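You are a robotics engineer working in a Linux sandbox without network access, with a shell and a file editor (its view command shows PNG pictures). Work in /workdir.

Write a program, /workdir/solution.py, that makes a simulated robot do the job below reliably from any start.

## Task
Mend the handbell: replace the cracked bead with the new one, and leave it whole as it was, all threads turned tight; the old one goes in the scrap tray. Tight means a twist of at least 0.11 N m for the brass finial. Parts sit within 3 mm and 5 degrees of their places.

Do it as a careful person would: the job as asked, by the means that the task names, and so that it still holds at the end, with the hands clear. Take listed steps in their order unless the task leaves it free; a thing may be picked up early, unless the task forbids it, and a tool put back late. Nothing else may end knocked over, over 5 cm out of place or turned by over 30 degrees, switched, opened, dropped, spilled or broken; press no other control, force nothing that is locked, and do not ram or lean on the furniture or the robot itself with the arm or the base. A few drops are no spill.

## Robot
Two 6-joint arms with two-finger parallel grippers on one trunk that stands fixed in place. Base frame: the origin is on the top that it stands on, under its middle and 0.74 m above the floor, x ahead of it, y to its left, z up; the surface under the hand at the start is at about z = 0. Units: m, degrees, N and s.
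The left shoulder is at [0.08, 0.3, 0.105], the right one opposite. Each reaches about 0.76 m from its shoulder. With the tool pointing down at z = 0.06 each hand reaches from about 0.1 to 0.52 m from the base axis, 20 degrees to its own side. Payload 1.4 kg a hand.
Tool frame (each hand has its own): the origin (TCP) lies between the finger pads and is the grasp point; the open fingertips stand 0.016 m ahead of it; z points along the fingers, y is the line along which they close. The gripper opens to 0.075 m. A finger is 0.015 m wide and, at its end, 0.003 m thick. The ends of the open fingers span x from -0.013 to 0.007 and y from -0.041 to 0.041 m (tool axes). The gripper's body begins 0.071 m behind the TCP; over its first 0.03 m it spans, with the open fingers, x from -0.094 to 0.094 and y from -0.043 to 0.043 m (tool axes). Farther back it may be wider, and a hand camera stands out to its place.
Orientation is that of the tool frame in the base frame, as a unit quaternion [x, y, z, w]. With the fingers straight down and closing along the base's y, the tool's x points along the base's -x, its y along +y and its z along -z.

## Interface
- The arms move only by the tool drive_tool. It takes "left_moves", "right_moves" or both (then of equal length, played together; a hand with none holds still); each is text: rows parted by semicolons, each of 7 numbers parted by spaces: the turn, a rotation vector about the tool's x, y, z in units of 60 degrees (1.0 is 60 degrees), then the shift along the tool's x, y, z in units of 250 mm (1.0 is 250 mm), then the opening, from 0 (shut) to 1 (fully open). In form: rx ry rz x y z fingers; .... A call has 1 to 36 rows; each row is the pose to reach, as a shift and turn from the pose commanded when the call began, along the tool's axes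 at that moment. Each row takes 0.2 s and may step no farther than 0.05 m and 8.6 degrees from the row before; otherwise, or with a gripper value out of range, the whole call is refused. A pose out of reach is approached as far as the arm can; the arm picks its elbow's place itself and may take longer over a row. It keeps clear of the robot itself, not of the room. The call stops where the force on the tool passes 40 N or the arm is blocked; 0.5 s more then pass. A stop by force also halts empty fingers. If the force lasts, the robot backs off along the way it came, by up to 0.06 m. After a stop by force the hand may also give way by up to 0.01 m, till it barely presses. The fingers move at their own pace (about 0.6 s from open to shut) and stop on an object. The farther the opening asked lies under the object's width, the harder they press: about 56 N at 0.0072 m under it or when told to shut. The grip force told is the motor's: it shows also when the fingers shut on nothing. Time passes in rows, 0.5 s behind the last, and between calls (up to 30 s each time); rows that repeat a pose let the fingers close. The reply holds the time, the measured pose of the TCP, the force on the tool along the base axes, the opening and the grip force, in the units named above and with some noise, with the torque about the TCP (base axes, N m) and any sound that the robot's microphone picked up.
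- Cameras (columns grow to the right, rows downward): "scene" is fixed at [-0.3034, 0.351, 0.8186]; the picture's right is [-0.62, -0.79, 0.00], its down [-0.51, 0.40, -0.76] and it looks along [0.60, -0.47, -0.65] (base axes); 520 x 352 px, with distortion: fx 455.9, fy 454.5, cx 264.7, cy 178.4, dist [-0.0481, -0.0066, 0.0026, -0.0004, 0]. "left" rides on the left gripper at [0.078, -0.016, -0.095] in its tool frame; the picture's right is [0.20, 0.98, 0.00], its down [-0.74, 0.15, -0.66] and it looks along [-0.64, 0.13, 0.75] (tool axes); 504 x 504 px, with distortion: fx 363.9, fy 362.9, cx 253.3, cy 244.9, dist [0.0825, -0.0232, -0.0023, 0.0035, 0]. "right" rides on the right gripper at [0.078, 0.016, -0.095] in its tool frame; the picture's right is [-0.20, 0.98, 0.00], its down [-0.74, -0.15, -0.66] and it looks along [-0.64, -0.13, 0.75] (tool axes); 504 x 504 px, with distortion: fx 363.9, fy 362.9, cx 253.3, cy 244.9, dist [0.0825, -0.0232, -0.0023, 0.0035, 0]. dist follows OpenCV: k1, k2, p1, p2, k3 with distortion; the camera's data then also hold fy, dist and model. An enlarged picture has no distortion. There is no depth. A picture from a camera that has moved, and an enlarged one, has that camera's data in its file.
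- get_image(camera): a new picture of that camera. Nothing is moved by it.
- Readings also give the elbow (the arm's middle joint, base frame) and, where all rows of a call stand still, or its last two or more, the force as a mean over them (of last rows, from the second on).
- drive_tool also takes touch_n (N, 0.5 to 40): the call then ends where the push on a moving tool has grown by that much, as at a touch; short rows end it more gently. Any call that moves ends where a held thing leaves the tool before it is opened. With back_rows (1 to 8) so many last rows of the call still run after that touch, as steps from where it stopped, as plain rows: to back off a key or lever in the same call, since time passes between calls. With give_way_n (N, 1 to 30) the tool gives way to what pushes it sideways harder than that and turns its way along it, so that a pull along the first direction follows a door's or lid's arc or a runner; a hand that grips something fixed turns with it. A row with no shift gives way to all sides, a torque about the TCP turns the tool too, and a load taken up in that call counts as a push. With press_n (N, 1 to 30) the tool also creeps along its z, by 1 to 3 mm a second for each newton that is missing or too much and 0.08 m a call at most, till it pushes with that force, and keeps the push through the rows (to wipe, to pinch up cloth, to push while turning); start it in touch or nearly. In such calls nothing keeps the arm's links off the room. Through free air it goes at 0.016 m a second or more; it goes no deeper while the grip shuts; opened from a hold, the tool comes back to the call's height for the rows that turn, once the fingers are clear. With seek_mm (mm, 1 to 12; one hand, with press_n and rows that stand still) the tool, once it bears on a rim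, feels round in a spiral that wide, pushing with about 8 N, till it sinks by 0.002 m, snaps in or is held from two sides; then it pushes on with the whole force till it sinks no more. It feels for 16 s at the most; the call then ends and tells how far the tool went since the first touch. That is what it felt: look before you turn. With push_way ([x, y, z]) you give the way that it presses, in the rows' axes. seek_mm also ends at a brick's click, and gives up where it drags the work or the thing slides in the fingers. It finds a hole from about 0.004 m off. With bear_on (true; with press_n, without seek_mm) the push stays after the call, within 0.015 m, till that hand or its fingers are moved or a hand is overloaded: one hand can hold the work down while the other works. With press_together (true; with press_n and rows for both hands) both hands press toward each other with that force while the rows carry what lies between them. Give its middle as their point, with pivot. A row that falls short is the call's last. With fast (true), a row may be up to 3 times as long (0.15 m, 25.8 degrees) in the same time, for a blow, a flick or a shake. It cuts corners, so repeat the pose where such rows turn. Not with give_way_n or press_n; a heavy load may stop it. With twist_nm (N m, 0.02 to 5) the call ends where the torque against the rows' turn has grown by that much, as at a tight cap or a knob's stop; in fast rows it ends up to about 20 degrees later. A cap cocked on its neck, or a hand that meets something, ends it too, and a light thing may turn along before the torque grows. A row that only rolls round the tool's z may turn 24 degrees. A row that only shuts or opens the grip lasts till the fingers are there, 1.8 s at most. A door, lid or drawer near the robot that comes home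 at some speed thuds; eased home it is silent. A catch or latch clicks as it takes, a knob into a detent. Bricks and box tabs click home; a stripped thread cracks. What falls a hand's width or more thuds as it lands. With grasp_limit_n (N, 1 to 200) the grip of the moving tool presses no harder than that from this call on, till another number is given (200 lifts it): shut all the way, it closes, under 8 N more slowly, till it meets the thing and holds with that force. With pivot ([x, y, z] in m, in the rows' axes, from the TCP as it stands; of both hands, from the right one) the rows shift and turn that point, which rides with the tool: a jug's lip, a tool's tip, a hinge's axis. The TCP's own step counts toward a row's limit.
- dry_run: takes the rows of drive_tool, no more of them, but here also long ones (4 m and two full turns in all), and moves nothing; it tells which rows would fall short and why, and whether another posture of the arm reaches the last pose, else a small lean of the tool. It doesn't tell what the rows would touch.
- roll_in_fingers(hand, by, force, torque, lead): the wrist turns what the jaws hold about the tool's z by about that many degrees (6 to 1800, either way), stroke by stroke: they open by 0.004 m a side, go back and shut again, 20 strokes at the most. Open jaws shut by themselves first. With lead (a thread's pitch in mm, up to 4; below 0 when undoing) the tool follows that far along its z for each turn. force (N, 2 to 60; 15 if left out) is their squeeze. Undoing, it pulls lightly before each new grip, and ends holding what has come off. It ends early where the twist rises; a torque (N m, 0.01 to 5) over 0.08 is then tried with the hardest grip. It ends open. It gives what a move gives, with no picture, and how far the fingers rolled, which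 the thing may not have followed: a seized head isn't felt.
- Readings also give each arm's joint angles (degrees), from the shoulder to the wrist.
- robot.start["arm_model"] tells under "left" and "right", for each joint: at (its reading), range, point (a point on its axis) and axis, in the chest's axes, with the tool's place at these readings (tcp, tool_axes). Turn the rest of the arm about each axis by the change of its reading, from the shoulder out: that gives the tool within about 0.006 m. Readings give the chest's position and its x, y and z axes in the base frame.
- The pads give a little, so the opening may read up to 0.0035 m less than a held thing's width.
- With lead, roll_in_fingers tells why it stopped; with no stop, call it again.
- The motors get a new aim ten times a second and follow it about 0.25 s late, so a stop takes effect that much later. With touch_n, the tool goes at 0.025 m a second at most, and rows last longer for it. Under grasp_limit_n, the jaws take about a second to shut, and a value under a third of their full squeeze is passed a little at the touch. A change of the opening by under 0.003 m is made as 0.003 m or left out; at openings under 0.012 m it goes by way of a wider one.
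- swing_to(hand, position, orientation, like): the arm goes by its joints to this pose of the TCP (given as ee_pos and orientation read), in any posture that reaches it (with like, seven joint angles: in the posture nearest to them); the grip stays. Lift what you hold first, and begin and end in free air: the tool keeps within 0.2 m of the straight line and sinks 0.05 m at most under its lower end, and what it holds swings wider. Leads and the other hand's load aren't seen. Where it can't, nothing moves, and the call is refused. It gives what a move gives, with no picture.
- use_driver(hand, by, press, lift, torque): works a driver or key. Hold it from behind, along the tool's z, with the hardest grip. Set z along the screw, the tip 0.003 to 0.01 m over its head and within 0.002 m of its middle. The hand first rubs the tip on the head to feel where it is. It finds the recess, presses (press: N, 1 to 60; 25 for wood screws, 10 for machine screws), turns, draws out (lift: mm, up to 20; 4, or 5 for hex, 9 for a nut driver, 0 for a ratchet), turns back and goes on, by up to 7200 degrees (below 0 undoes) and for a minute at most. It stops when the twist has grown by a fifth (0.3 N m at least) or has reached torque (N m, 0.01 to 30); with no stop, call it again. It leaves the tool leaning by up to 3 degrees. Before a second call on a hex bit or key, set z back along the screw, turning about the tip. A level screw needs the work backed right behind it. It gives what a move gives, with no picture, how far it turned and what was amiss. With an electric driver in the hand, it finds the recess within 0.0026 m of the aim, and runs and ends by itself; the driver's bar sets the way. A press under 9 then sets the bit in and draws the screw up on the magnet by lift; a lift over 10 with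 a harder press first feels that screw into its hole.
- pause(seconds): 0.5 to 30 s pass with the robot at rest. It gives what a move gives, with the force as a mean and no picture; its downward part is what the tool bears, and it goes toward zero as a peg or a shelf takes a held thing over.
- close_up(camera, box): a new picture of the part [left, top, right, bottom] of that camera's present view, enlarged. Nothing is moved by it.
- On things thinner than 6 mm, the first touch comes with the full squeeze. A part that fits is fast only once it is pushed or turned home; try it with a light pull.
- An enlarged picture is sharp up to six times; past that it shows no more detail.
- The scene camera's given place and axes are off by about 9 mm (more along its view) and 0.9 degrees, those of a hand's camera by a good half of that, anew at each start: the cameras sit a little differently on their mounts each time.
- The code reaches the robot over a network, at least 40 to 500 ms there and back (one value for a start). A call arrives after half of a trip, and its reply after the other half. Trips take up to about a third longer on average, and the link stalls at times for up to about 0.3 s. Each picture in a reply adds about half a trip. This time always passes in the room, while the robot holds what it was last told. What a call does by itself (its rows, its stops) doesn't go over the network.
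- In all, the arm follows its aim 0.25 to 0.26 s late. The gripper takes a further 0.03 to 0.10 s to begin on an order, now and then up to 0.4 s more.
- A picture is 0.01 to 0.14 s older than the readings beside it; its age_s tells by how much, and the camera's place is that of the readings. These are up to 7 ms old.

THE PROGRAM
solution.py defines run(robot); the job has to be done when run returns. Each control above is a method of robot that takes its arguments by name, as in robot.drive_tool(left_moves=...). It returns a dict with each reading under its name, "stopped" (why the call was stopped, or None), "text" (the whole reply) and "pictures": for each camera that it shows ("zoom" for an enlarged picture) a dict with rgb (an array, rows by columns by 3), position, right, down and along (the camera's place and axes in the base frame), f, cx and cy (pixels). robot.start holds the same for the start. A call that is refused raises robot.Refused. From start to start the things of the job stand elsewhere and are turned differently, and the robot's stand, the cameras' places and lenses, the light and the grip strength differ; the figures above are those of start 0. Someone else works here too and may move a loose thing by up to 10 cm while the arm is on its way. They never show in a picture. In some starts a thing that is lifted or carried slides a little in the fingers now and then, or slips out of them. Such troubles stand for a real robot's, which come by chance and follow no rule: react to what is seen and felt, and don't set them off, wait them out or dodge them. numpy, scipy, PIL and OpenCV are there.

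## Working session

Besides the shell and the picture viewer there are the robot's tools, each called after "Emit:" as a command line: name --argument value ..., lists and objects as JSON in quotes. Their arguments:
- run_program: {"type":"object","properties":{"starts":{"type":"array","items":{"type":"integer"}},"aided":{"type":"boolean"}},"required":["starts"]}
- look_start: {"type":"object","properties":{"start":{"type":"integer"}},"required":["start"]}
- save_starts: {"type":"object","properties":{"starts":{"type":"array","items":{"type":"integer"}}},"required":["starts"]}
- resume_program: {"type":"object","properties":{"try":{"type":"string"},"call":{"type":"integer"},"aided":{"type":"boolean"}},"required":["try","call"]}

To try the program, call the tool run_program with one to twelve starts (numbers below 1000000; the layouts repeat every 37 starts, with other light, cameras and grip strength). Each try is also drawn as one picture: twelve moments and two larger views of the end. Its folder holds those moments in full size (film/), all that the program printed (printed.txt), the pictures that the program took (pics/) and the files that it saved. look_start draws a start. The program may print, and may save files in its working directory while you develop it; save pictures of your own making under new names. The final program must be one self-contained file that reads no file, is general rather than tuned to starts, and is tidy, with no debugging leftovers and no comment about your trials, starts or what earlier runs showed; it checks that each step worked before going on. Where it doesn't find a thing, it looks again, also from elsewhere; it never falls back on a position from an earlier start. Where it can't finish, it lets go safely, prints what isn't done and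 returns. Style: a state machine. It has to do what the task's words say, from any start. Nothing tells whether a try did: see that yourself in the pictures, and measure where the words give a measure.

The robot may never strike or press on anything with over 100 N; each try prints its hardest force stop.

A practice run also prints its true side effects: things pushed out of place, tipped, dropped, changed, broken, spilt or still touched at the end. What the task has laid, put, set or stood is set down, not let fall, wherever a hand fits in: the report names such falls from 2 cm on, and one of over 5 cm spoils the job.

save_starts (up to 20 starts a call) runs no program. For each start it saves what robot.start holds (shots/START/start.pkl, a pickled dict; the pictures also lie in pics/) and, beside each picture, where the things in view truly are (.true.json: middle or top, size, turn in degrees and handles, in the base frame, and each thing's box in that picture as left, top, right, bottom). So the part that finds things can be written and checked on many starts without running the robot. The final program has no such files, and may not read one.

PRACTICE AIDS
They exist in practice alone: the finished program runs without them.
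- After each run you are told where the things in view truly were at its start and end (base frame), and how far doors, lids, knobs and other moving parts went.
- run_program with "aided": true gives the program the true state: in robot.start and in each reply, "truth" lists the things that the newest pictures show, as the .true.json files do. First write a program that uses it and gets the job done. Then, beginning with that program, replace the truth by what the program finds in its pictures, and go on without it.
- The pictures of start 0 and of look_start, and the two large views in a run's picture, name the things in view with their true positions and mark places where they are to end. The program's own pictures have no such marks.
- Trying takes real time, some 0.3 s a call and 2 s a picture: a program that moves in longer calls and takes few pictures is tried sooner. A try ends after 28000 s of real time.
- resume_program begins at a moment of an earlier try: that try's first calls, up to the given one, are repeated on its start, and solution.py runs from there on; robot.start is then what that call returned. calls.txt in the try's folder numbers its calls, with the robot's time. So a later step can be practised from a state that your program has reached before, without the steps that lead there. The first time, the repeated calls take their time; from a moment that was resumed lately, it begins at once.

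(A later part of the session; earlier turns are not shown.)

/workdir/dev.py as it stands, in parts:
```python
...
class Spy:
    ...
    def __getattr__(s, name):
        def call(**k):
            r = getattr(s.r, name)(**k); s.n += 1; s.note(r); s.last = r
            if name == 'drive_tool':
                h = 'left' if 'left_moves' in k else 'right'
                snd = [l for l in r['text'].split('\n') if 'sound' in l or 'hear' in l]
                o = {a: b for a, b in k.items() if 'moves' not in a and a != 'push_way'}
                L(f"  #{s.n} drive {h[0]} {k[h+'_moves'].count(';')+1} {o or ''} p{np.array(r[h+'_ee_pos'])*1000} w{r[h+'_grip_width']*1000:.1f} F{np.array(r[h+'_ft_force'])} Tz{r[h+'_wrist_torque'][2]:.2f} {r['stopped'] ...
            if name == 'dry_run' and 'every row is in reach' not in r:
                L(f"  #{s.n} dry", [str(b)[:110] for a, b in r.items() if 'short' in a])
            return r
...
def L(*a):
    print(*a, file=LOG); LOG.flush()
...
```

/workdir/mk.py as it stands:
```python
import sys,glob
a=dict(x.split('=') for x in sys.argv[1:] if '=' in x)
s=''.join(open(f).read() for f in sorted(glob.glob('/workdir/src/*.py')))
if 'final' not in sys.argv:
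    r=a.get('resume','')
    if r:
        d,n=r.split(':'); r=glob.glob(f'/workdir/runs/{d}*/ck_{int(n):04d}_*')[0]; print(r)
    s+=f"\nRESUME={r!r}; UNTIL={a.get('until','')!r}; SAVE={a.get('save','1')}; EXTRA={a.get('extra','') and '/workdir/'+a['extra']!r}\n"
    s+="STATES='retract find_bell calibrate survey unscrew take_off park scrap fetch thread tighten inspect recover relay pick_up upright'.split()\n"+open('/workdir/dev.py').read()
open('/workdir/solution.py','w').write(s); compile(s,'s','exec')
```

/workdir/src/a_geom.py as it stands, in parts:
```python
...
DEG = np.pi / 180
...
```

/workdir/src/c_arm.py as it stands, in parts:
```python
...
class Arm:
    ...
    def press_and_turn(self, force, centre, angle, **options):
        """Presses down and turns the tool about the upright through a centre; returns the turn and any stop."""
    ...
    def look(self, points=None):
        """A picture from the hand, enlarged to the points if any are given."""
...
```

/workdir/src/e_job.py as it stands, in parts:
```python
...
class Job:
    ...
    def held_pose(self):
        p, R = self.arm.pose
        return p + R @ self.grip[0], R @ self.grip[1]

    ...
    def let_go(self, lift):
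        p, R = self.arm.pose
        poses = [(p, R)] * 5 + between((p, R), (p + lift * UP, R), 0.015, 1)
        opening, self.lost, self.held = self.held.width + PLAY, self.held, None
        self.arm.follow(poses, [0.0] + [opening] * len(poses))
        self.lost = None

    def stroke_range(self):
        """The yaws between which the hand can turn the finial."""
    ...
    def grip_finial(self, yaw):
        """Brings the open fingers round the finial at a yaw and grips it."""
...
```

Emit:
run_program --starts '[1,3,11,36]' --aided true

```text
start 1: the program ran to its end; ended at 424 s after 190 calls; force stops 0; side effects: none; picture: runs/029_start1/film.png
truly, at the start (base frame, m): brass bell middle [0.26, -0.14, 0.077], turned -117.0 degrees; new bead middle [0.211, -0.167, 0.012], turned -90.0 degrees; silver fluted bead middle [0.26, -0.14, 0.091], turned -117.0 degrees; green barrel bead middle [0.26, -0.14, 0.108], turned -117.0 degrees; orange faceted bead middle [0.26, -0.14, 0.128], turned -117.0 degrees; brass finial middle [0.26, -0.14, 0.158], turned -117.0 degrees; cracked bead middle [0.26, -0.14, 0.074], turned -117.0 degrees; scrap top [0.36, 0.048, 0.004], turned 126.0 degrees; teal stone middle [0.37, 0.445, 0.009], turned -90.0 degrees; pink bead stock jar middle [0.63, -0.41, 0.054], turned -81.0 degrees; scrap tray middle [0.36, 0.048, 0.012], turned 126.0 degrees; leaflet middle [0.548, -0.033, 0.133], turned -90.0 degrees; leaflet middle [0.594, 0.69, 0.133], turned -90.0 degrees
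truly, at the end (base frame, m): brass bell middle [0.263, -0.122, 0.077], turned -164.0 degrees; new bead middle [0.211, -0.167, 0.012], turned -90.0 degrees; silver fluted bead middle [0.263, -0.122, 0.091], turned -166.0 degrees; green barrel bead middle [0.263, -0.122, 0.109], turned -164.0 degrees; orange faceted bead middle [0.263, -0.122, 0.129], turned -164.0 degrees; silver fluted bead middle [0.262, -0.122, 0.141], turned -162.0 degrees; brass finial middle [0.263, -0.122, 0.163], turned -121.0 degrees; cracked bead middle [0.263, -0.122, 0.074], turned -165.0 degrees; scrap top [0.36, 0.048, 0.004], turned 126.0 degrees; teal stone middle [0.37, 0.445, 0.009], turned -90.0 degrees; scrap tray middle [0.36, 0.048, 0.012], turned 126.0 degrees; pink bead stock jar middle [0.63, -0.41, 0.054], turned -81.0 degrees
#155 unscrew: the finial is not between the fingers
#157 recover: the right arm fell short
#159 recover: the right arm fell short
#161 recover: the right arm fell short
#163 recover: the right arm fell short
#165 recover: the right arm fell short
#167 recover: the right arm fell short
#169 recover: the right arm fell short
#188 unscrew: the finial is not between the fingers
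Giving up: the finial is not between the fingers.
calls 190 t 424 cpu 11 last unscrew

start 3: the program ran to its end; ended at 761 s after 457 calls; force stops 0; side effects: none; picture: runs/029_start3/film.png
truly, at the start (base frame, m): brass bell middle [0.337, -0.097, 0.077], turned -151.0 degrees; new bead middle [0.308, -0.19, 0.012], turned -121.0 degrees; silver fluted bead middle [0.337, -0.097, 0.091], turned -151.0 degrees; green barrel bead middle [0.337, -0.097, 0.108], turned -151.0 degrees; orange faceted bead middle [0.337, -0.097, 0.128], turned -151.0 degrees; brass finial middle [0.337, -0.097, 0.158], turned -151.0 degrees; cracked bead middle [0.337, -0.097, 0.074], turned -151.0 degrees; scrap top [0.285, 0.037, 0.004], turned 43.0 degrees; teal stone middle [0.37, 0.395, 0.009], turned -90.0 degrees; blue stone middle [0.37, 0.455, 0.008], turned -90.0 degrees; pink bead stock jar middle [0.63, -0.46, 0.054], turned -81.0 degrees; scrap tray middle [0.285, 0.037, 0.012], turned 43.0 degrees; leaflet middle [0.598, 0.046, 0.133], turned -91.0 degrees; leaflet middle [0.594, 0.64, 0.133], turned -90.0 degrees
truly, at the end (base frame, m): brass bell middle [0.351, -0.1, 0.077], turned -155.0 degrees; new bead middle [0.351, -0.1, 0.074], turned -98.0 degrees; silver fluted bead middle [0.351, -0.101, 0.091], turned -156.0 degrees; green barrel bead middle [0.351, -0.1, 0.109], turned -151.0 degrees; orange faceted bead middle [0.351, -0.1, 0.129], turned -142.0 degrees; silver fluted bead middle [0.351, -0.1, 0.141], turned -144.0 degrees; brass finial middle [0.351, -0.1, 0.158], turned 11.0 degrees; cracked bead middle [0.29, 0.035, 0.016], turned -135.0 degrees; scrap top [0.285, 0.037, 0.004], turned 43.0 degrees; teal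 stone middle [0.37, 0.395, 0.009], turned -90.0 degrees; scrap tray middle [0.285, 0.037, 0.012], turned 43.0 degrees; pink bead stock jar middle [0.63, -0.46, 0.054], turned -81.0 degrees
rise 0.0004697531849352232 troubles 0
calls 457 t 761 cpu 22 last inspect

start 11: the program ran to its end; ended at 1297 s after 1439 calls; force stops 0; side effects: none; picture: runs/029_start11/film.png
truly, at the start (base frame, m): brass bell middle [0.309, -0.102, 0.077], turned -76.0 degrees; new bead middle [0.312, -0.213, 0.012], turned -53.0 degrees; silver fluted bead middle [0.309, -0.102, 0.091], turned -76.0 degrees; green barrel bead middle [0.309, -0.102, 0.108], turned -76.0 degrees; orange faceted bead middle [0.309, -0.102, 0.128], turned -76.0 degrees; silver fluted bead middle [0.309, -0.102, 0.141], turned -76.0 degrees; brass finial middle [0.309, -0.102, 0.158], turned -76.0 degrees; cracked bead middle [0.309, -0.102, 0.074], turned -76.0 degrees; scrap top [0.231, 0.042, 0.004], turned 74.0 degrees; teal stone middle [0.32, 0.395, 0.009], turned -90.0 degrees; pink bead stock jar middle [0.58, -0.46, 0.054], turned -81.0 degrees; leaflet middle [0.516, -0.027, 0.133], turned -87.0 degrees; scrap tray middle [0.231, 0.042, 0.012], turned 74.0 degrees; leaflet middle [0.544, 0.64, 0.133], turned -90.0 degrees
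truly, at the end (base frame, m): brass bell middle [0.315, -0.102, 0.077], turned -78.0 degrees; new bead middle [0.315, -0.102, 0.074], turned -20.0 degrees; silver fluted bead middle [0.115, -0.307, 0.005], turned 20.0 degrees; green barrel bead middle [0.125, -0.029, 0.013], turned -35.0 degrees; orange faceted bead middle [0.164, -0.078, 0.008], turned -49.0 degrees; silver fluted bead middle [0.24, -0.171, 0.005], turned -78.0 degrees; brass finial middle [0.216, -0.103, 0.012], turned -96.0 degrees; cracked bead middle [0.235, 0.045, 0.016], turned -54.0 degrees; scrap top [0.231, 0.042, 0.004], turned 74.0 degrees; teal stone middle [0.32, 0.395, 0.009], turned -90.0 degrees; pink bead stock jar middle [0.58, -0.46, 0.054], turned -81.0 degrees; scrap tray middle [0.231, 0.042, 0.012], turned 74.0 degrees; leaflet middle [0.544, 0.64, 0.133], turned -90.0 degrees
#323 thread: the lower silver bead is not seen on the rod
#410 fetch: the lower silver bead is nowhere to be seen
#719 fetch: the lower silver bead is out of reach
#792 fetch: the lower silver bead is nowhere to be seen
#859 fetch: the lower silver bead is nowhere to be seen
#929 fetch: the lower silver bead is nowhere to be seen
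#994 fetch: the lower silver bead is not where it was
#1297 fetch: the lower silver bead is out of reach
#1370 fetch: the lower silver bead is nowhere to be seen
#1437 fetch: the lower silver bead is nowhere to be seen
Giving up: the lower silver bead is nowhere to be seen.
calls 1439 t 1297 cpu 65 last fetch

start 36: the program ran to its end; ended at 897 s after 594 calls; force stops 0; side effects: none; picture: runs/029_start36/film.png
truly, at the start (base frame, m): brass bell middle [0.285, -0.104, 0.077], turned -155.0 degrees; new bead middle [0.139, -0.231, 0.012], turned -121.0 degrees; green barrel bead middle [0.285, -0.104, 0.108], turned -155.0 degrees; orange faceted bead middle [0.285, -0.104, 0.128], turned -155.0 degrees; silver fluted bead middle [0.285, -0.104, 0.141], turned -155.0 degrees; brass finial middle [0.285, -0.104, 0.158], turned -155.0 degrees; cracked bead middle [0.285, -0.104, 0.074], turned -155.0 degrees; scrap top [0.34, 0.06, 0.004], turned -90.0 degrees; teal stone middle [0.37, 0.295, 0.009], turned -90.0 degrees; blue stone middle [0.37, 0.355, 0.008], turned -90.0 degrees; white stone middle [0.305, 0.295, 0.007], turned -90.0 degrees; red stone middle [0.305, 0.355, 0.009], turned -90.0 degrees; red stone middle [0.24, 0.295, 0.009], turned -90.0 degrees; white stone middle [0.24, 0.355, 0.007], turned -90.0 degrees; scrap tray middle [0.34, 0.06, 0.012], turned -90.0 degrees; leaflet middle [0.551, -0.054, 0.133], turned -84.0 degrees
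truly, at the end (base frame, m): brass bell middle [0.281, -0.095, 0.077], turned -155.0 degrees; new bead middle [0.281, -0.095, 0.074], turned -54.0 degrees; green barrel bead middle [0.281, -0.095, 0.109], turned -163.0 degrees; orange faceted bead middle [0.281, -0.095, 0.129], turned -160.0 degrees; silver fluted bead middle [0.281, -0.095, 0.141], turned -173.0 degrees; brass finial middle [0.281, -0.095, 0.159], turned -64.0 degrees; cracked bead middle [0.343, 0.066, 0.016], turned -142.0 degrees; white stone middle [0.24, 0.355, 0.007], turned -90.0 degrees; red stone middle [0.305, 0.355, 0.009], turned -90.0 degrees; red stone middle [0.24, 0.295, 0.009], turned -90.0 degrees; white stone middle [0.305, 0.295, 0.007], turned -90.0 degrees; blue stone middle [0.37, 0.355, 0.008], turned -90.0 degrees; gilt collar middle [0.333, 0.54, 0.019], turned -90.0 degrees; teal stone middle [0.37, 0.295, 0.009], turned -90.0 degrees; scrap tray middle [0.34, 0.06, 0.012], turned -90.0 degrees; leaflet middle [0.594, 0.54, 0.133], turned -90.0 degrees
#408 thread: the green bead does not go on the rod
#527 tighten: the finial is not between the fingers
rise 0.0011911978775994703 troubles 2
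calls 594 t 897 cpu 26 last inspect
```

```bash
cd /workdir; sed -n '/== #3[0-9]* tighten/,$p' runs/029_start3/log.txt | grep -v " fit " | cut -c1-190 | awk 'NR<14 || /press_n/ || /dry/' ; tail -22 runs/029_start3/log.txt | cut -c1-260
```

```text
== #388 tighten t=551 held=finial stack=6
  #391 drive r 15 {'press_n': 10, 'twist_nm': 0.22} p[343.4 -95.4 169.6] w23.2 F[-3.1 -3.1  9.9] Tz0.07   {"right joints allow a turn about the tool's z of": [30.0, -210.0]}
  #392 drive r 28  p[353.2 -95.6 170.3] w44.2 F[-6.  -2.2 -3.9] Tz-0.03   {"right joints allow a turn about the tool's z of": [210.0, -30.0]}
   bell [ 341.8 -105.6   -0.5] err[-6.2 -1.6 -0.5] tilt 0 yaw -151.0 finial z 0.163 yaw 103.0
  #394 drive r 2  p[352.1 -99.4 168.6] w44.2 F[3.6 3.3 2.3] Tz-0.05   {"right joints allow a turn about the tool's z of": [210.0, -30.0]}
   bell [ 342.  -105.6   -0.4] err[-6.  -1.6 -0.4] tilt 0 yaw -151.0 finial z 0.163 yaw 103.0
  #396 drive r 2  p[352.4 -99.6 170.2] w44.2 F[-2.7 -0.8 -1.3] Tz0.05   {"right joints allow a turn about the tool's z of": [210.0, -30.0]}
  #397 drive r 3 {'grasp_limit_n': 40} p[350.1 -99.5 169.7] w23.1 F[-4.6 -2.3 -0.4] Tz0.06   {"right joints allow a turn about the tool's z of": [210.0, -30.0]}
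  #398 drive r 26 {'press_n': 15, 'twist_nm': 0.22} p[344.3 -96.4 166.5] w23.1 F[-1.1  2.  19. ] Tz0.10   {"right joints allow a turn about the tool's z of": [30.0, -210.0]}
  #399 drive r 28  p[352.3 -99.8 169.9] w44.2 F[-4.9 -2.5 -3.9] Tz-0.05   {"right joints allow a turn about the tool's z of": [210.0, -30.0]}
   bell [ 342.  -105.4   -0.7] err[-6.  -2.4 -0.7] tilt 0 yaw -152.0 finial z 0.162 yaw -55.0
  #401 drive r 3 {'grasp_limit_n': 40} p[ 351.1 -100.4  169.9] w23.2 F[-1.2  0.1  2.1] Tz-0.08   {"right joints allow a turn about the tool's z of": [210.0, -30.0]}
  #402 drive r 26 {'press_n': 15, 'twist_nm': 0.22} p[344.3 -95.9 166.7] w23.2 F[-4.3 -1.1 16. ] Tz0.08   {"right joints allow a turn about the tool's z of": [30.0, -210.0]}
  #406 drive r 26 {'press_n': 15, 'twist_nm': 0.22} p[345.2 -96.1 166. ] w23.0 F[-2.4 -2.2 15.6] Tz0.05   {"right joints allow a turn about the tool's z of": [30.0, -210.0]}
  #410 drive r 26 {'press_n': 15, 'twist_nm': 0.22} p[345.3 -95.7 164.7] w23.0 F[-3.4 -1.4 16.7] Tz0.10   {"right joints allow a turn about the tool's z of": [30.0, -210.0]}
  #414 drive r 26 {'press_n': 15, 'twist_nm': 0.22} p[345.4 -95.3 166. ] w23.1 F[-3.  -1.5 15.4] Tz0.13   {"right joints allow a turn about the tool's z of": [30.0, -210.0]}
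  #419 drive r 26 {'press_n': 15, 'twist_nm': 0.22} p[345.7 -95.  165.7] w23.1 F[-3.2 -1.1 15.4] Tz0.08   {"right joints allow a turn about the tool's z of": [30.0, -210.0]}
  #423 drive r 26 {'press_n': 15, 'twist_nm': 0.22} p[346.4 -94.8 164.5] w23.1 F[-3.3 -1.2 15.3] Tz0.10   {"right joints allow a turn about the tool's z of": [30.0, -210.0]}
  #427 drive r 26 {'press_n': 15, 'twist_nm': 0.22} p[346.4 -94.8 163.7] w23.0 F[-1.3  1.2 19.1] Tz0.08   {"right joints allow a turn about the tool's z of": [30.0, -210.0]}
  #431 drive r 26 {'press_n': 15, 'twist_nm': 0.22} p[346.8 -94.5 162.9] w23.1 F[-4.3 -0.7 15.1] Tz0.09   {"right joints allow a turn about the tool's z of": [30.0, -210.0]}
  #435 drive r 26 {'press_n': 15, 'twist_nm': 0.22} p[346.3 -93.4 164.3] w23.2 F[-2.7 -0.9 14.1] Tz0.10   {"right joints allow a turn about the tool's z of": [30.0, -210.0]}
  #439 drive r 26 {'press_n': 15, 'twist_nm': 0.22} p[347.6 -94.1 162.4] w23.0 F[-3.1 -2.  14.5] Tz0.10   {"right joints allow a turn about the tool's z of": [30.0, -210.0]}
  #443 drive r 26 {'press_n': 15, 'twist_nm': 0.22} p[347.8 -93.6 161.3] w23.0 F[-3.6 -1.3 15.2] Tz0.08   {"right joints allow a turn about the tool's z of": [30.0, -210.0]}
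  #449 drive r 26 {'press_n': 15, 'twist_nm': 0.22} p[352.6 -95.3 166. ] w23.1 F[-3.5 -1.6  0. ] Tz-0.04 stopped in row 4 (right hand): the torque grew by the amount asked; the commanded pos
  #438 drive r 3 {'grasp_limit_n': 40} p[352.7 -96.1 165.7] w23.0 F[-2.1  0.4 -0.1] Tz-0.04   {"right joints allow a turn about the tool's z of": [210.0, -30.0]}
  #439 drive r 26 {'press_n': 15, 'twist_nm': 0.22} p[347.6 -94.1 162.4] w23.0 F[-3.1 -2.  14.5] Tz0.10   {"right joints allow a turn about the tool's z of": [30.0, -210.0]}
  #440 drive r 28  p[354.1 -96.  165.6] w44.0 F[2.6 0.8 1.9] Tz-0.06   {"right joints allow a turn about the tool's z of": [210.0, -30.0]}
  #441 fit goldx8  d[ 0.3 -0.  -0.6] axis[ 0.  -0.1] n223 share 0.87
   bell [ 344.9 -102.5   -0.6] err[-5.1 -1.5 -0.6] tilt 0 yaw -155.0 finial z 0.159 yaw 169.0
  #442 drive r 3 {'grasp_limit_n': 40} p[353.  -96.4 164.9] w23.0 F[-1.9 -0.5  0.3] Tz-0.08   {"right joints allow a turn about the tool's z of": [210.0, -30.0]}
  #443 drive r 26 {'press_n': 15, 'twist_nm': 0.22} p[347.8 -93.6 161.3] w23.0 F[-3.6 -1.3 15.2] Tz0.08   {"right joints allow a turn about the tool's z of": [30.0, -210.0]}
  #444 drive r 28  p[353.6 -96.8 165.2] w44.0 F[-4.9 -2.6 -3.4] Tz-0.09   {"right joints allow a turn about the tool's z of": [210.0, -30.0]}
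  #445 fit goldx8  d[ 0.   0.5 -0.6] axis[ 0.  -0.1] n229 share 0.88
   bell [ 344.9 -101.9   -0.6] err[-6.1 -0.9 -0.6] tilt 0 yaw -155.0 finial z 0.158 yaw 11.0
  #446 drive r 2  p[354.4 -95.2 166.6] w44.0 F[-5.7 -2.4 -4.3] Tz-0.05   {"right joints allow a turn about the tool's z of": [210.0, -30.0]}
  #447 fit goldx8  d[-0.5  0.6 -0.6] axis[ 0.  -0.1] n227 share 0.88
   bell [ 344.4 -101.4   -0.6] err[-6.6 -0.4 -0.6] tilt 0 yaw -155.0 finial z 0.158 yaw 11.0
  #448 drive r 3 {'grasp_limit_n': 40} p[354.1 -95.7 166.6] w23.1 F[-5.7 -3.5  0.2] Tz-0.07   {"right joints allow a turn about the tool's z of": [210.0, -30.0]}
  #449 drive r 26 {'press_n': 15, 'twist_nm': 0.22} p[352.6 -95.3 166. ] w23.1 F[-3.5 -1.6  0. ] Tz-0.04 stopped in row 4 (right hand): the torque grew by the amount asked; the commanded pose is now the measured one  {"right joints allow a turn about the tool'
  #450 drive r 9  p[352.4 -94.8 186.4] w38.1 F[-5.4 -3.8 -4. ] Tz0.01   {'right hand out of reach, approached as far as the arm can': 'row 7 (row 7: joint 4 at its end (1 is at the shoulder); short by 0.01 m and 0.0 degrees)', "right joints allow a turn about 
== #450 inspect t=752 held=None stack=6
  #453 drive r 18  p[ 319.  -118.2  205.5] w38.1 F[5.  2.3 4.1] Tz0.08   {"right joints allow a turn about the tool's z of": [120.0, -120.0]}
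  #454 fit goldx8  d[ 1.1 -0.6  0.1] axis[-0.1  0. ] n259 share 0.95
   bell [ 345.5 -102.     0.1] err[-5.5 -2.   0.1] tilt 0 yaw -155.0 finial z 0.158 yaw 11.0
  #455 fit goldx1  d[-0.2  0.1  0.1] axis[0. 0.] n145 share 0.95
  #457 drive r 13  p[ 241.4 -384.3  226.5] w38.1 F[-0.7  1.2 -2.5] Tz-0.03   {"right joints allow a turn about the tool's z of": [130.0, -130.0]}
```

```bash
cd /workdir && grep -v " fit " runs/029_start1/log.txt | sed -n '/#12[0-9] drive/,/#161/p' | cut -c1-190
```

```text
  #121 drive r 2  p[ 258.7 -137.6  166.2] w44.1 F[3.2 3.8 3.3] Tz-0.07   {"right joints allow a turn about the tool's z of": [30.0, -210.0]}
   bell [ 267.5 -143.4    0.3] err[ 5.5 -4.4  0.3] tilt 0 yaw -116.0 finial z 0.162 yaw 17.0
  #123 drive r 2  p[ 258.9 -138.   166. ] w44.1 F[0.8 1.1 0. ] Tz-0.04   {"right joints allow a turn about the tool's z of": [30.0, -210.0]}
  #124 drive r 3 {'grasp_limit_n': 40} p[ 258.7 -137.6  165.8] w22.9 F[-2.4 -3.2 -0.5] Tz-0.05   {"right joints allow a turn about the tool's z of": [30.0, -210.0]}
  #125 drive r 26 {'press_n': 10} p[ 262.5 -138.2  166. ] w22.9 F[-2.3 -1.4 12.7] Tz-0.08   {"right joints allow a turn about the tool's z of": [220.0, -30.0]}
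  #126 drive r 28  p[ 257.9 -137.1  166. ] w43.9 F[-1.1 -2.9 -1.7] Tz0.05   {"right joints allow a turn about the tool's z of": [30.0, -220.0]}
   bell [ 268.1 -143.     0.2] err[ 6.1 -4.   0.2] tilt 0 yaw -115.0 finial z 0.162 yaw 175.0
  #128 drive r 3 {'grasp_limit_n': 40} p[ 258.2 -137.5  165.8] w22.9 F[1.6 2.6 2.3] Tz0.06   {"right joints allow a turn about the tool's z of": [30.0, -220.0]}
  #129 drive r 26 {'press_n': 10} p[ 263.4 -139.1  165.7] w22.9 F[-1.3 -1.5 11.9] Tz-0.08   {"right joints allow a turn about the tool's z of": [220.0, -30.0]}
  #130 drive r 28  p[ 258.2 -137.5  166.6] w43.9 F[-3.2 -4.5 -3.3] Tz0.07   {"right joints allow a turn about the tool's z of": [30.0, -220.0]}
   bell [ 267.8 -142.6    0.2] err[ 4.8 -3.6  0.2] tilt 0 yaw -115.0 finial z 0.162 yaw -27.0
  #132 drive r 3 {'grasp_limit_n': 40} p[ 258.7 -137.8  166.6] w22.9 F[3.4 3.6 3.1] Tz0.07   {"right joints allow a turn about the tool's z of": [30.0, -220.0]}
  #133 drive r 26 {'press_n': 10} p[ 262.7 -138.1  166.4] w22.9 F[-1.7 -0.8 14.5] Tz-0.04   {"right joints allow a turn about the tool's z of": [220.0, -30.0]}
  #134 drive r 4  p[ 262.5 -137.9  177. ] w22.9 F[-3.7 -2.8 -8.1] Tz0.05   {"right joints allow a turn about the tool's z of": [210.0, -30.0]}
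  #136 drive r 4  p[ 262.3 -138.7  168. ] w22.9 F[4.2 1.9 2.6] Tz0.02   {"right joints allow a turn about the tool's z of": [210.0, -30.0]}
  #137 drive r 28  p[ 258.6 -136.7  167.3] w43.9 F[-2.4 -3.5 -3.6] Tz0.06   {"right joints allow a turn about the tool's z of": [30.0, -220.0]}
   bell [ 265.5 -145.1   -0.2] err[ 5.5 -4.1 -0.2] tilt 0 yaw -116.0 finial z 0.163 yaw 130.0
  #139 drive r 2  p[ 256.8 -140.2  167.3] w43.9 F[1.7 3.2 3.2] Tz-0.07   {"right joints allow a turn about the tool's z of": [30.0, -210.0]}
   bell [ 265.7 -145.5   -0. ] err[ 5.7 -4.5 -0. ] tilt 0 yaw -116.0 finial z 0.163 yaw 130.0
  #141 drive r 3 {'grasp_limit_n': 40} p[ 257.5 -140.   167.4] w23.1 F[0.5 1.5 0.5] Tz-0.05   {"right joints allow a turn about the tool's z of": [30.0, -210.0]}
  #142 drive r 26 {'press_n': 10} p[ 260.1 -138.4  167.2] w23.1 F[-1.8 -0.9 14.1] Tz-0.14   {"right joints allow a turn about the tool's z of": [220.0, -30.0]}
  #143 drive r 4  p[ 260.  -138.6  177.8] w23.1 F[-3.7 -3.  -5.3] Tz0.05   {"right joints allow a turn about the tool's z of": [210.0, -30.0]}
  #145 drive r 4  p[ 258.7 -139.4  169.3] w23.1 F[2.8 1.4 1.6] Tz0.10   {"right joints allow a turn about the tool's z of": [210.0, -30.0]}
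  #146 drive r 28  p[ 255.4 -140.6  166.6] w44.1 F[-2.6 -3.2 -3.1] Tz0.05   {"right joints allow a turn about the tool's z of": [30.0, -220.0]}
   bell [ 264.3 -146.3   -0.1] err[ 5.3 -4.3 -0.1] tilt 0 yaw -116.0 finial z 0.163 yaw -74.0
  #148 drive r 3 {'grasp_limit_n': 40} p[ 255.7 -140.3  166.8] w22.9 F[-3.4 -3.  -0.5] Tz-0.03   {"right joints allow a turn about the tool's z of": [30.0, -220.0]}
  #149 drive r 26 {'press_n': 10} p[ 263.4 -130.8  165.5] w22.9 F[-1.6  1.7 15. ] Tz-0.30   {"right joints allow a turn about the tool's z of": [220.0, -30.0]}
  #150 drive r 4  p[ 264.9 -131.7  174.1] w22.9 F[-3.3 -1.6 -4.6] Tz0.06   {"right joints allow a turn about the tool's z of": [210.0, -30.0]}
  #152 drive r 3  p[ 262.8 -131.3  166.7] w22.9 F[3.2 0.8 8.7] Tz0.06   {"right joints allow a turn about the tool's z of": [210.0, -30.0]}
  #153 drive r 28  p[ 254.4 -140.7  165.6] w43.9 F[-1.  -3.3 -2.6] Tz0.06   {"right joints allow a turn about the tool's z of": [30.0, -220.0]}
   bell [ 268.7 -137.3   -0. ] err[ 5.7 -4.3 -0. ] tilt 0 yaw 36.0 finial z 0.163 yaw 79.0
!! trouble the finial is not between the fingers
== #155 recover t=362 held=None stack=6
  #156 drive r 4  p[ 254.2 -140.5  175.4] w43.9 F[-1.5 -3.2 -2.7] Tz0.07   {"right joints allow a turn about the tool's z of": [30.0, -220.0]}
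  #157 drive r 3  p[ 255.  -140.2  178.1] w43.9 F[-2.5 -3.7 -4.1] Tz0.04   {'right hand out of reach, approached as far as the arm can': 'row 1 (row 1: joint 4 at its end (1 is at the should
!! trouble the right arm fell short
== #157 recover t=366 held=None stack=6
  #158 drive r 4  p[ 254.8 -141.4  178.2] w43.9 F[1.7 1.  0.1] Tz0.03   {'right hand out of reach, approached as far as the arm can': 'row 1 (row 1: joint 4 at its end (1 is at the shoulder)
  #159 drive r 2  p[ 255.1 -141.6  178.2] w43.9 F[-1.5 -0.6 -3.1] Tz0.01   {'right hand out of reach, approached as far as the arm can': 'row 1 (row 1: joint 4 at its end (1 is at the should
!! trouble the right arm fell short
== #159 recover t=368 held=None stack=6
  #160 drive r 4  p[ 255.1 -141.6  178.3] w43.9 F[-0.5 -1.2 -2.3] Tz0.03   {'right hand out of reach, approached as far as the arm can': 'row 1 (row 1: joint 4 at its end (1 is at the should
  #161 drive r 2  p[ 256.4 -143.   180.1] w43.9 F[1.8 4.2 1.3] Tz-0.03   {'right hand out of reach, approached as far as the arm can': 'row 1 (row 1: joint 4 at its end (1 is at the shoulder
```

```bash
cd /workdir && sed -i "s/if not a.startswith(('left_', 'right_', 'chest'))/if not a.startswith(('left_', 'right_', 'chest')) and 'joints allow' not in a/" dev.py; cat > lg.sh <<'E'
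#!/bin/bash
# lg.sh run from to [pattern to drop]
awk -v a=$2 -v b=$3 'match($0,/#[0-9]+/){n=substr($0,RSTART+1,RLENGTH-1)+0} n>=a&&n<=b' /workdir/runs/$1/log.txt | sed -E "s/ +\{\"[a-z]+ joints allow.*//; s/, \"[a-z]+ joints allow.*//; s/ +/ /g" | grep -vE "${4:-ZZZ}" | cut -c1-${W:-170}
E
chmod +x lg.sh; ./lg.sh 029_start1 133 152 "drive"; ./lg.sh 029_start36 505 594 " fit |grasp_limit|drive r 2 |drive r 28"
```

```text
 #135 fit silverx7 d[-0.5 3.6 8.1] axis[0.7 0. ] n207 share 0.91
 #138 fit goldx8 d[-2.4 -2.6 -0.2] axis[0. 0.1] n257 share 0.94
 bell [ 265.5 -145.1 -0.2] err[ 5.5 -4.1 -0.2] tilt 0 yaw -116.0 finial z 0.163 yaw 130.0
 #140 fit goldx8 d[ 0.2 -0.4 -0. ] axis[-0. 0.1] n261 share 0.97
 bell [ 265.7 -145.5 -0. ] err[ 5.7 -4.5 -0. ] tilt 0 yaw -116.0 finial z 0.163 yaw 130.0
 #144 fit silverx7 d[ 0.4 4.9 -0.3] axis[ 0.1 -0.4] n186 share 0.94
 #147 fit goldx8 d[-1.4 -0.8 -0.1] axis[0. 0.1] n254 share 0.95
 bell [ 264.3 -146.3 -0.1] err[ 5.3 -4.3 -0.1] tilt 0 yaw -116.0 finial z 0.163 yaw -74.0
 #151 fit silverx7 d[ 0.4 -0.1 -1.5] axis[ 0.2 -0. ] n28 share 0.18
 part finial [205.7 -56.6 0.3] err[-8.3 4.4 0.3] tilt 0 yaw -175.0
 #506 drive r 6 p[205.5 -51.7 23.1] w38.9 F[-0.2 -0.2 6.8] Tz-0.04
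 part finial [205.5 -55.8 0.6] err[-8.5 5.2 0.6] tilt 0 yaw -175.0
 part finial [205. -55.1 0.7] err[-9. 5.9 0.7] tilt 0 yaw -175.0
 part finial [205. -55. 0.7] err[-9. 6. 0.7] tilt 0 yaw -175.0
 #514 drive r 4 p[203.5 -49.5 58. ] w22.9 F[ 0.1 -0.9 -3.3] Tz0.03
 held finial [ 2.5 0. 18.2] [-19. -0.2 -54. ] err[-6.9 3.1 1.1] tilt 0 yaw -175.0
== #515 thread t=687 held=finial stack=5
 #518 drive r 15 p[283.2 -88.1 189.5] w22.9 F[3.2 2.4 3.6] Tz0.02
 held finial [ 2.4 0.1 18.2] [-18.9 -0.4 -54.1] err[-4.7 0.4 0.5] tilt 1 yaw 168.0
 bell [281.5 -92.1 0.1] err[-6.5 2.9 0.1] tilt 0 yaw -154.0 finial z 0.179 yaw 168.0
 #521 drive r 3 p[282.1 -87.3 179.8] w22.9 F[4.4 3.7 3.3] Tz0.02
 #522 drive r 4 p[281.4 -88.7 173.1] w22.9 F[2.4 2. 2.6] Tz0.04
== #522 tighten t=695 held=finial stack=6
 #525 drive r 15 {'press_n': 10, 'twist_nm': 0.22} p[279.4 -86. 169.5] w22.9 F[-0.5 -1.2 13.2] Tz0.08
 bell [273.6 -93.3 -0.7] err[-9.4 2.7 -0.7] tilt 0 yaw -155.0 finial z 0.163 yaw 88.0
!! trouble the finial is not between the fingers
== #527 recover t=706 held=None stack=6
 #528 drive r 4 p[285.1 -87.8 181.9] w44.0 F[-3.6 -3.9 -4.1] Tz-0.06
== #529 tighten t=709 held=None stack=6
 #533 drive r 17 p[275.2 -87.6 210.6] w44.0 F[4.5 2.8 2.7] Tz0.08
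 bell [277.3 -93.2 -0. ] err[-5.7 2.8 -0. ] tilt 0 yaw -155.0 finial z 0.163 yaw 88.0
 #535 drive r 3 p[278.8 -88.4 171.6] w44.0 F[2.6 4.1 3.7] Tz0.04
 #536 drive r 17 p[282. -89.6 170.7] w44.0 F[-5.3 -3.4 -4.3] Tz-0.08
 bell [273.7 -92.9 -0.8] err[-9.3 3.1 -0.8] tilt 0 yaw -155.0 finial z 0.163 yaw 88.0
 bell [272.7 -91.8 -0.4] err[-10.3 4.2 -0.4] tilt 0 yaw -155.0 finial z 0.163 yaw 88.0
 bell [272.6 -91.8 -0.5] err[-10.4 4.2 -0.5] tilt 0 yaw -155.0 finial z 0.163 yaw 88.0
 #543 drive r 26 {'press_n': 15, 'twist_nm': 0.22} p[279.5 -88.2 166.4] w22.9 F[ 0.3 -3.3 15.8] Tz0.11
 bell [271.7 -94.4 -0.7] err[-9.3 2.6 -0.7] tilt 0 yaw -155.0 finial z 0.162 yaw -70.0
 bell [271.5 -94.6 -0.5] err[-9.5 2.4 -0.5] tilt 0 yaw -155.0 finial z 0.162 yaw -70.0
 #549 drive r 26 {'press_n': 15, 'twist_nm': 0.22} p[280.2 -88.8 165.3] w22.9 F[ 0.5 -2.5 17.1] Tz0.07
 bell [271.1 -94.2 -0.7] err[-9.9 2.8 -0.7] tilt 0 yaw -155.0 finial z 0.162 yaw 133.0
 #553 drive r 26 {'press_n': 15, 'twist_nm': 0.22} p[279.9 -88.2 167.1] w22.9 F[ 0.3 -3.9 16.1] Tz0.08
 bell [272. -94.4 -0.7] err[-9. 1.6 -0.7] tilt 0 yaw -155.0 finial z 0.162 yaw -23.0
 #558 drive r 26 {'press_n': 15, 'twist_nm': 0.22} p[279.6 -88. 166.1] w22.9 F[-0.9 -2. 17.9] Tz0.13
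 bell [271.6 -93.9 -0.8] err[-9.4 2.1 -0.8] tilt 0 yaw -155.0 finial z 0.161 yaw 179.0
 #562 drive r 26 {'press_n': 15, 'twist_nm': 0.22} p[279.7 -88.1 166.6] w22.9 F[-1.3 -2.5 15.7] Tz0.08
 bell [271.4 -93.7 -0.8] err[-9.6 2.3 -0.8] tilt 0 yaw -155.0 finial z 0.161 yaw 21.0
 #566 drive r 26 {'press_n': 15, 'twist_nm': 0.22} p[279.8 -87.8 165. ] w22.9 F[ 0.1 -4. 15.7] Tz0.09
 bell [271.5 -93.7 -0.6] err[-9.5 2.3 -0.6] tilt 0 yaw -155.0 finial z 0.161 yaw -136.0
 #570 drive r 26 {'press_n': 15, 'twist_nm': 0.22} p[280. -87.7 164.5] w22.9 F[-0.7 -2.4 16. ] Tz0.09
 bell [271.3 -93.5 -0.7] err[-9.7 2.5 -0.7] tilt 0 yaw -155.0 finial z 0.16 yaw 67.0
 #574 drive r 26 {'press_n': 15, 'twist_nm': 0.22} p[279.4 -87.4 164.6] w22.9 F[-0.7 -3.2 14. ] Tz0.08
 bell [271.3 -93.6 -0.8] err[-9.7 2.4 -0.8] tilt 0 yaw -155.0 finial z 0.16 yaw -91.0
 #578 drive r 26 {'press_n': 15, 'twist_nm': 0.22} p[280. -87.4 164.6] w22.9 F[ 0.8 -1.1 18.1] Tz0.08
 bell [271.2 -93. -0.8] err[-9.8 2. -0.8] tilt 0 yaw -155.0 finial z 0.16 yaw 111.0
 #582 drive r 26 {'press_n': 15, 'twist_nm': 0.22} p[279.3 -86.8 164.1] w22.9 F[-0.1 -3. 16. ] Tz0.12
 bell [271.3 -93. -0.7] err[-9.7 2. -0.7] tilt 0 yaw -155.0 finial z 0.159 yaw -47.0
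 #586 drive r 26 {'press_n': 15, 'twist_nm': 0.22} p[278.2 -85.9 165.7] w22.9 F[-3.3 -1.6 0.2] Tz-0.11 stopped in row 8 (right hand): the torque grew by the amount asked;
 #587 drive r 9 p[276.8 -87.3 207.4] w38.1 F[-2.8 -3.2 -5.5] Tz-0.01
== #587 inspect t=889 held=None stack=6
 #590 drive r 13 p[ 247.1 -113.1 207.9] w38.1 F[3.8 2. 3.7] Tz0.07
 bell [274.9 -93.1 0.2] err[-6.1 1.9 0.2] tilt 0 yaw -155.0 finial z 0.159 yaw -64.0
 #594 drive r 14 p[ 240.1 -379.3 227.2] w38.1 F[1.4 0.9 1.2] Tz-0.04
```

```bash
cd /workdir && python mont.py v/m.png 3 0.7 runs/029_start1/fit_0135.jpg runs/029_start1/fit_0144.jpg runs/029_start1/fit_0151.jpg; grep -n "449 " runs/029_start3/calls.txt | cut -c1-300; cat mont.py
```

```text
449:449 750.1 s drive_tool
import sys,cv2,numpy as np
def mont(ims,cols,out=None,labels=None):
    h=max(i.shape[0] for i in ims); w=max(i.shape[1] for i in ims)
    rows=(len(ims)+cols-1)//cols
    M=np.zeros((rows*h,cols*w,3),np.uint8)
    for k,i in enumerate(ims):
        i=i.copy()
        if labels: cv2.putText(i,str(labels[k]),(4,16),cv2.FONT_HERSHEY_SIMPLEX,0.55,(0,255,255),2)
        M[k//cols*h:k//cols*h+i.shape[0],k%cols*w:k%cols*w+i.shape[1]]=i
    if out: cv2.imwrite(out,M)
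    return M
if __name__=='__main__':
    out=sys.argv[1]; cols=int(sys.argv[2]); sc=float(sys.argv[3])
    fs=sys.argv[4:]
    mont([cv2.resize(cv2.imread(f),None,fx=sc,fy=sc,interpolation=cv2.INTER_AREA) for f in fs],cols,out,[f.split('/')[-1][:-4] for f in fs])
```

View /workdir/v/m.png

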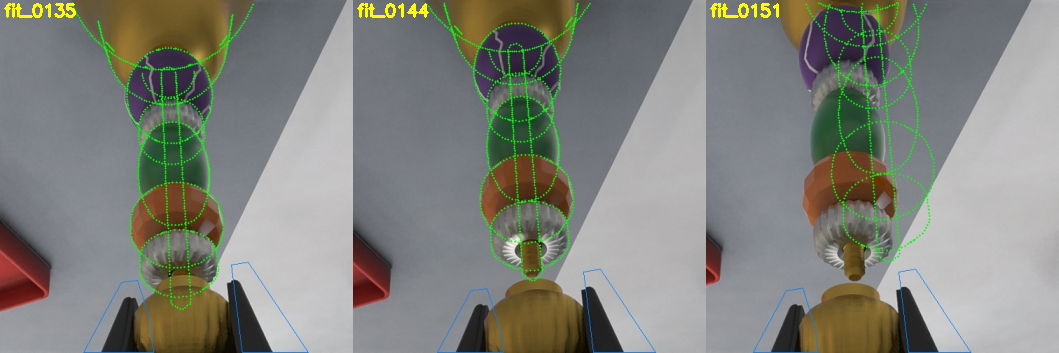

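```bash
cd /workdir && cat > x3.py <<'E'
j=JOB; arm=j.arm
low,high=j.stroke_range()
def tr():
    arm.look(); f=SPY.truth['brass finial']; b=SPY.truth['brass bell']
    return f"fin z {f['centre'][2]} yaw {f['yaw']} bell yaw {b['yaw']} rel {(f['yaw']-b['yaw'])%360}"
for stroke in range(4):
    j.grip_finial(high); c=j.held_pose()[0]; L('T start',tr(),arm.torque); hits=0
    for k in range(13):
        t,st=arm.press_and_turn(15,c,-12*DEG)
        L('T',f'{t/DEG:.1f} Tz {arm.torque[2]:.2f} Fz {arm.force[2]}',tr() if (k%4==0 or arm.torque[2]>0.17) else '',st or '')
        hits+=arm.torque[2]>0.2
        if hits>5: break
    if hits>5: break
print(SPY.truth['brass finial'])
j.let_go(0.02)
E
python mk.py resume=029_start3:450 extra=x3.py
```

```text
/workdir/runs/029_start3/ck_0450_inspect.pkl
```

Emit:
resume_program --try "029_start3" --call 450 --aided true

```text
start 3: the program ran to its end; ended at 792 s after 31 calls; force stops 0; side effects: none; picture: runs/030_start3/film.png
truly, at the start (base frame, m): brass bell middle [0.337, -0.097, 0.077], turned -151.0 degrees; new bead middle [0.308, -0.19, 0.012], turned -121.0 degrees; silver fluted bead middle [0.337, -0.097, 0.091], turned -151.0 degrees; green barrel bead middle [0.337, -0.097, 0.108], turned -151.0 degrees; orange faceted bead middle [0.337, -0.097, 0.128], turned -151.0 degrees; brass finial middle [0.337, -0.097, 0.158], turned -151.0 degrees; cracked bead middle [0.337, -0.097, 0.074], turned -151.0 degrees; scrap top [0.285, 0.037, 0.004], turned 43.0 degrees; teal stone middle [0.37, 0.395, 0.009], turned -90.0 degrees; blue stone middle [0.37, 0.455, 0.008], turned -90.0 degrees; pink bead stock jar middle [0.63, -0.46, 0.054], turned -81.0 degrees; scrap tray middle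 [0.285, 0.037, 0.012], turned 43.0 degrees; leaflet middle [0.598, 0.046, 0.133], turned -91.0 degrees; leaflet middle [0.594, 0.64, 0.133], turned -90.0 degrees
truly, at the end (base frame, m): brass bell middle [0.42, -0.134, 0.025], turned -95.0 degrees; new bead middle [0.418, -0.132, 0.025], turned -135.0 degrees; silver fluted bead middle [0.429, -0.145, 0.022], turned -90.0 degrees; green barrel bead middle [0.441, -0.158, 0.02], turned -101.0 degrees; orange faceted bead middle [0.454, -0.173, 0.017], turned -117.0 degrees; silver fluted bead middle [0.462, -0.182, 0.015], turned -115.0 degrees; brass finial middle [0.473, -0.195, 0.013], turned -138.0 degrees; cracked bead middle [0.29, 0.035, 0.016], turned -135.0 degrees; scrap top [0.285, 0.037, 0.004], turned 43.0 degrees; scrap tray middle [0.285, 0.037, 0.012], turned 43.0 degrees; teal stone middle [0.37, 0.395, 0.009], turned -90.0 degrees; leaflet middle [0.601, 0.048, 0.133], turned -89.0 degrees
calls 481 t 792 cpu 1 last
```

```bash
cd /workdir && W=200 ./lg.sh 030_start3 450 500 " fit "
```

```text
 #454 drive r 17 p[349.8 -96.4 204.9] w44.1 F[6.5 2.9 3.9] Tz0.08 
 bell [ 345.1 -101.7 -0. ] err[-5.9 -1.7 -0. ] tilt 0 yaw -155.0 finial z 0.158 yaw 11.0
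 #456 drive r 3 p[351. -97.1 167.6] w44.1 F[5.5 3.6 2.3] Tz0.05 
 #457 drive r 17 p[354.6 -96.2 167.1] w44.1 F[-6.3 -2.9 -3.1] Tz-0.05 
 bell [ 345.1 -101.2 -0.6] err[-5.9 -1.2 -0.6] tilt 0 yaw -155.0 finial z 0.158 yaw 11.0
 #459 drive r 3 {'grasp_limit_n': 40} p[354.4 -96.7 166.7] w23.2 F[-5.5 -3.1 0.1] Tz-0.08 
T start fin z 0.158 yaw 11.0 bell yaw -155.0 rel 166.0 [ 0. -0.1 -0.1]
 #461 drive r 5 {'press_n': 15} p[353.1 -95.8 165.1] w23.2 F[-2.3 -3.8 13.4] Tz0.11 
T -11.2 Tz 0.11 Fz 13.4 fin z 0.158 yaw 0.0 bell yaw -155.0 rel 155.0 
 #463 drive r 5 {'press_n': 15} p[352.4 -96. 165.5] w23.2 F[ 1.5 -1.9 14. ] Tz0.07 
T -11.2 Tz 0.07 Fz 14.0 
 #464 drive r 5 {'press_n': 15} p[351.7 -95.9 165.4] w23.2 F[ 0.3 -3.5 16.5] Tz0.06 
T -11.0 Tz 0.06 Fz 16.5 
 #465 drive r 5 {'press_n': 15} p[350.8 -95.7 164.9] w23.2 F[-1.7 -3.6 19. ] Tz0.06 
T -11.2 Tz 0.06 Fz 19.0 
 #466 drive r 5 {'press_n': 15} p[350.7 -94.8 165.4] w23.2 F[-4.5 -5.3 15.1] Tz0.06 
T -11.2 Tz 0.06 Fz 15.1 fin z 0.158 yaw -44.0 bell yaw -155.0 rel 111.0 
 #468 drive r 5 {'press_n': 15} p[350.8 -94.3 165.7] w23.2 F[-4. -4.8 11.9] Tz0.11 
T -11.0 Tz 0.11 Fz 11.9 
 #469 drive r 5 {'press_n': 15} p[354.3 -90. 166.4] w23.2 F[-5.6 -3.6 13.7] Tz0.06 
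T -10.7 Tz 0.06 Fz 13.7 
 #470 drive r 5 {'press_n': 15} p[360. -86.1 167.2] w23.2 F[-5.1 -3.4 12.3] Tz0.09 
T -11.0 Tz 0.09 Fz 12.3 
 #471 drive r 5 {'press_n': 15} p[373. -81.2 168.5] w23.1 F[-3.3 -2.1 11. ] Tz0.06 
T -11.0 Tz 0.06 Fz 11.0 fin z 0.162 yaw -89.0 bell yaw -154.0 rel 65.0 
 #473 drive r 5 {'press_n': 15} p[392.3 -80. 167. ] w23.2 F[-2. -3.6 8.5] Tz0.11 
T -11.2 Tz 0.11 Fz 8.5 
 #474 drive r 5 {'press_n': 15} p[413.1 -83.8 163.9] w23.2 F[-0.8 -2.8 8.7] Tz0.16 
T -11.5 Tz 0.16 Fz 8.7 
 #475 drive r 5 {'press_n': 15} p[432.5 -96.8 156.8] w23.2 F[-0.6 -4.7 6.7] Tz0.14 
T -11.9 Tz 0.14 Fz 6.7 
 #476 drive r 5 {'press_n': 15} p[ 442.1 -112.9 139.4] w23.2 F[-2.9 -5.7 0.8] Tz0.05 
T -11.7 Tz 0.05 Fz 0.8 fin z 0.136 yaw -128.0 bell yaw 163.0 rel 69.0 
 #479 drive r 15 p[355.3 -94.2 206.7] w44.2 F[-5.3 -3.3 -5.1] Tz-0.09 
Traceback (most recent call last):
 File "solution.py", line 1568, in run
 if EXTRA: exec(open(EXTRA).read(), globals())
 ~~~~^^^^^^^^^^^^^^^^^^^^^^^^^^^^^^^
 File "<string>", line 7, in <module>
 File "solution.py", line 1113, in grip_finial
 arm.go(*finial.grasp(self.locate_top(), R))
 ~~~~~~~~~~~~~~~^^
 File "solution.py", line 1086, in locate_top
 self.see_bell()
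 ~~~~~~~~~~~~~^^
 File "solution.py", line 1527, in w
 r = g(self, *a, **k); f(self, r, *a); return r
 File "solution.py", line 990, in see_bell
 raise Trouble("the bell is not where it was")
<run_path>.Trouble: the bell is not where it was
```

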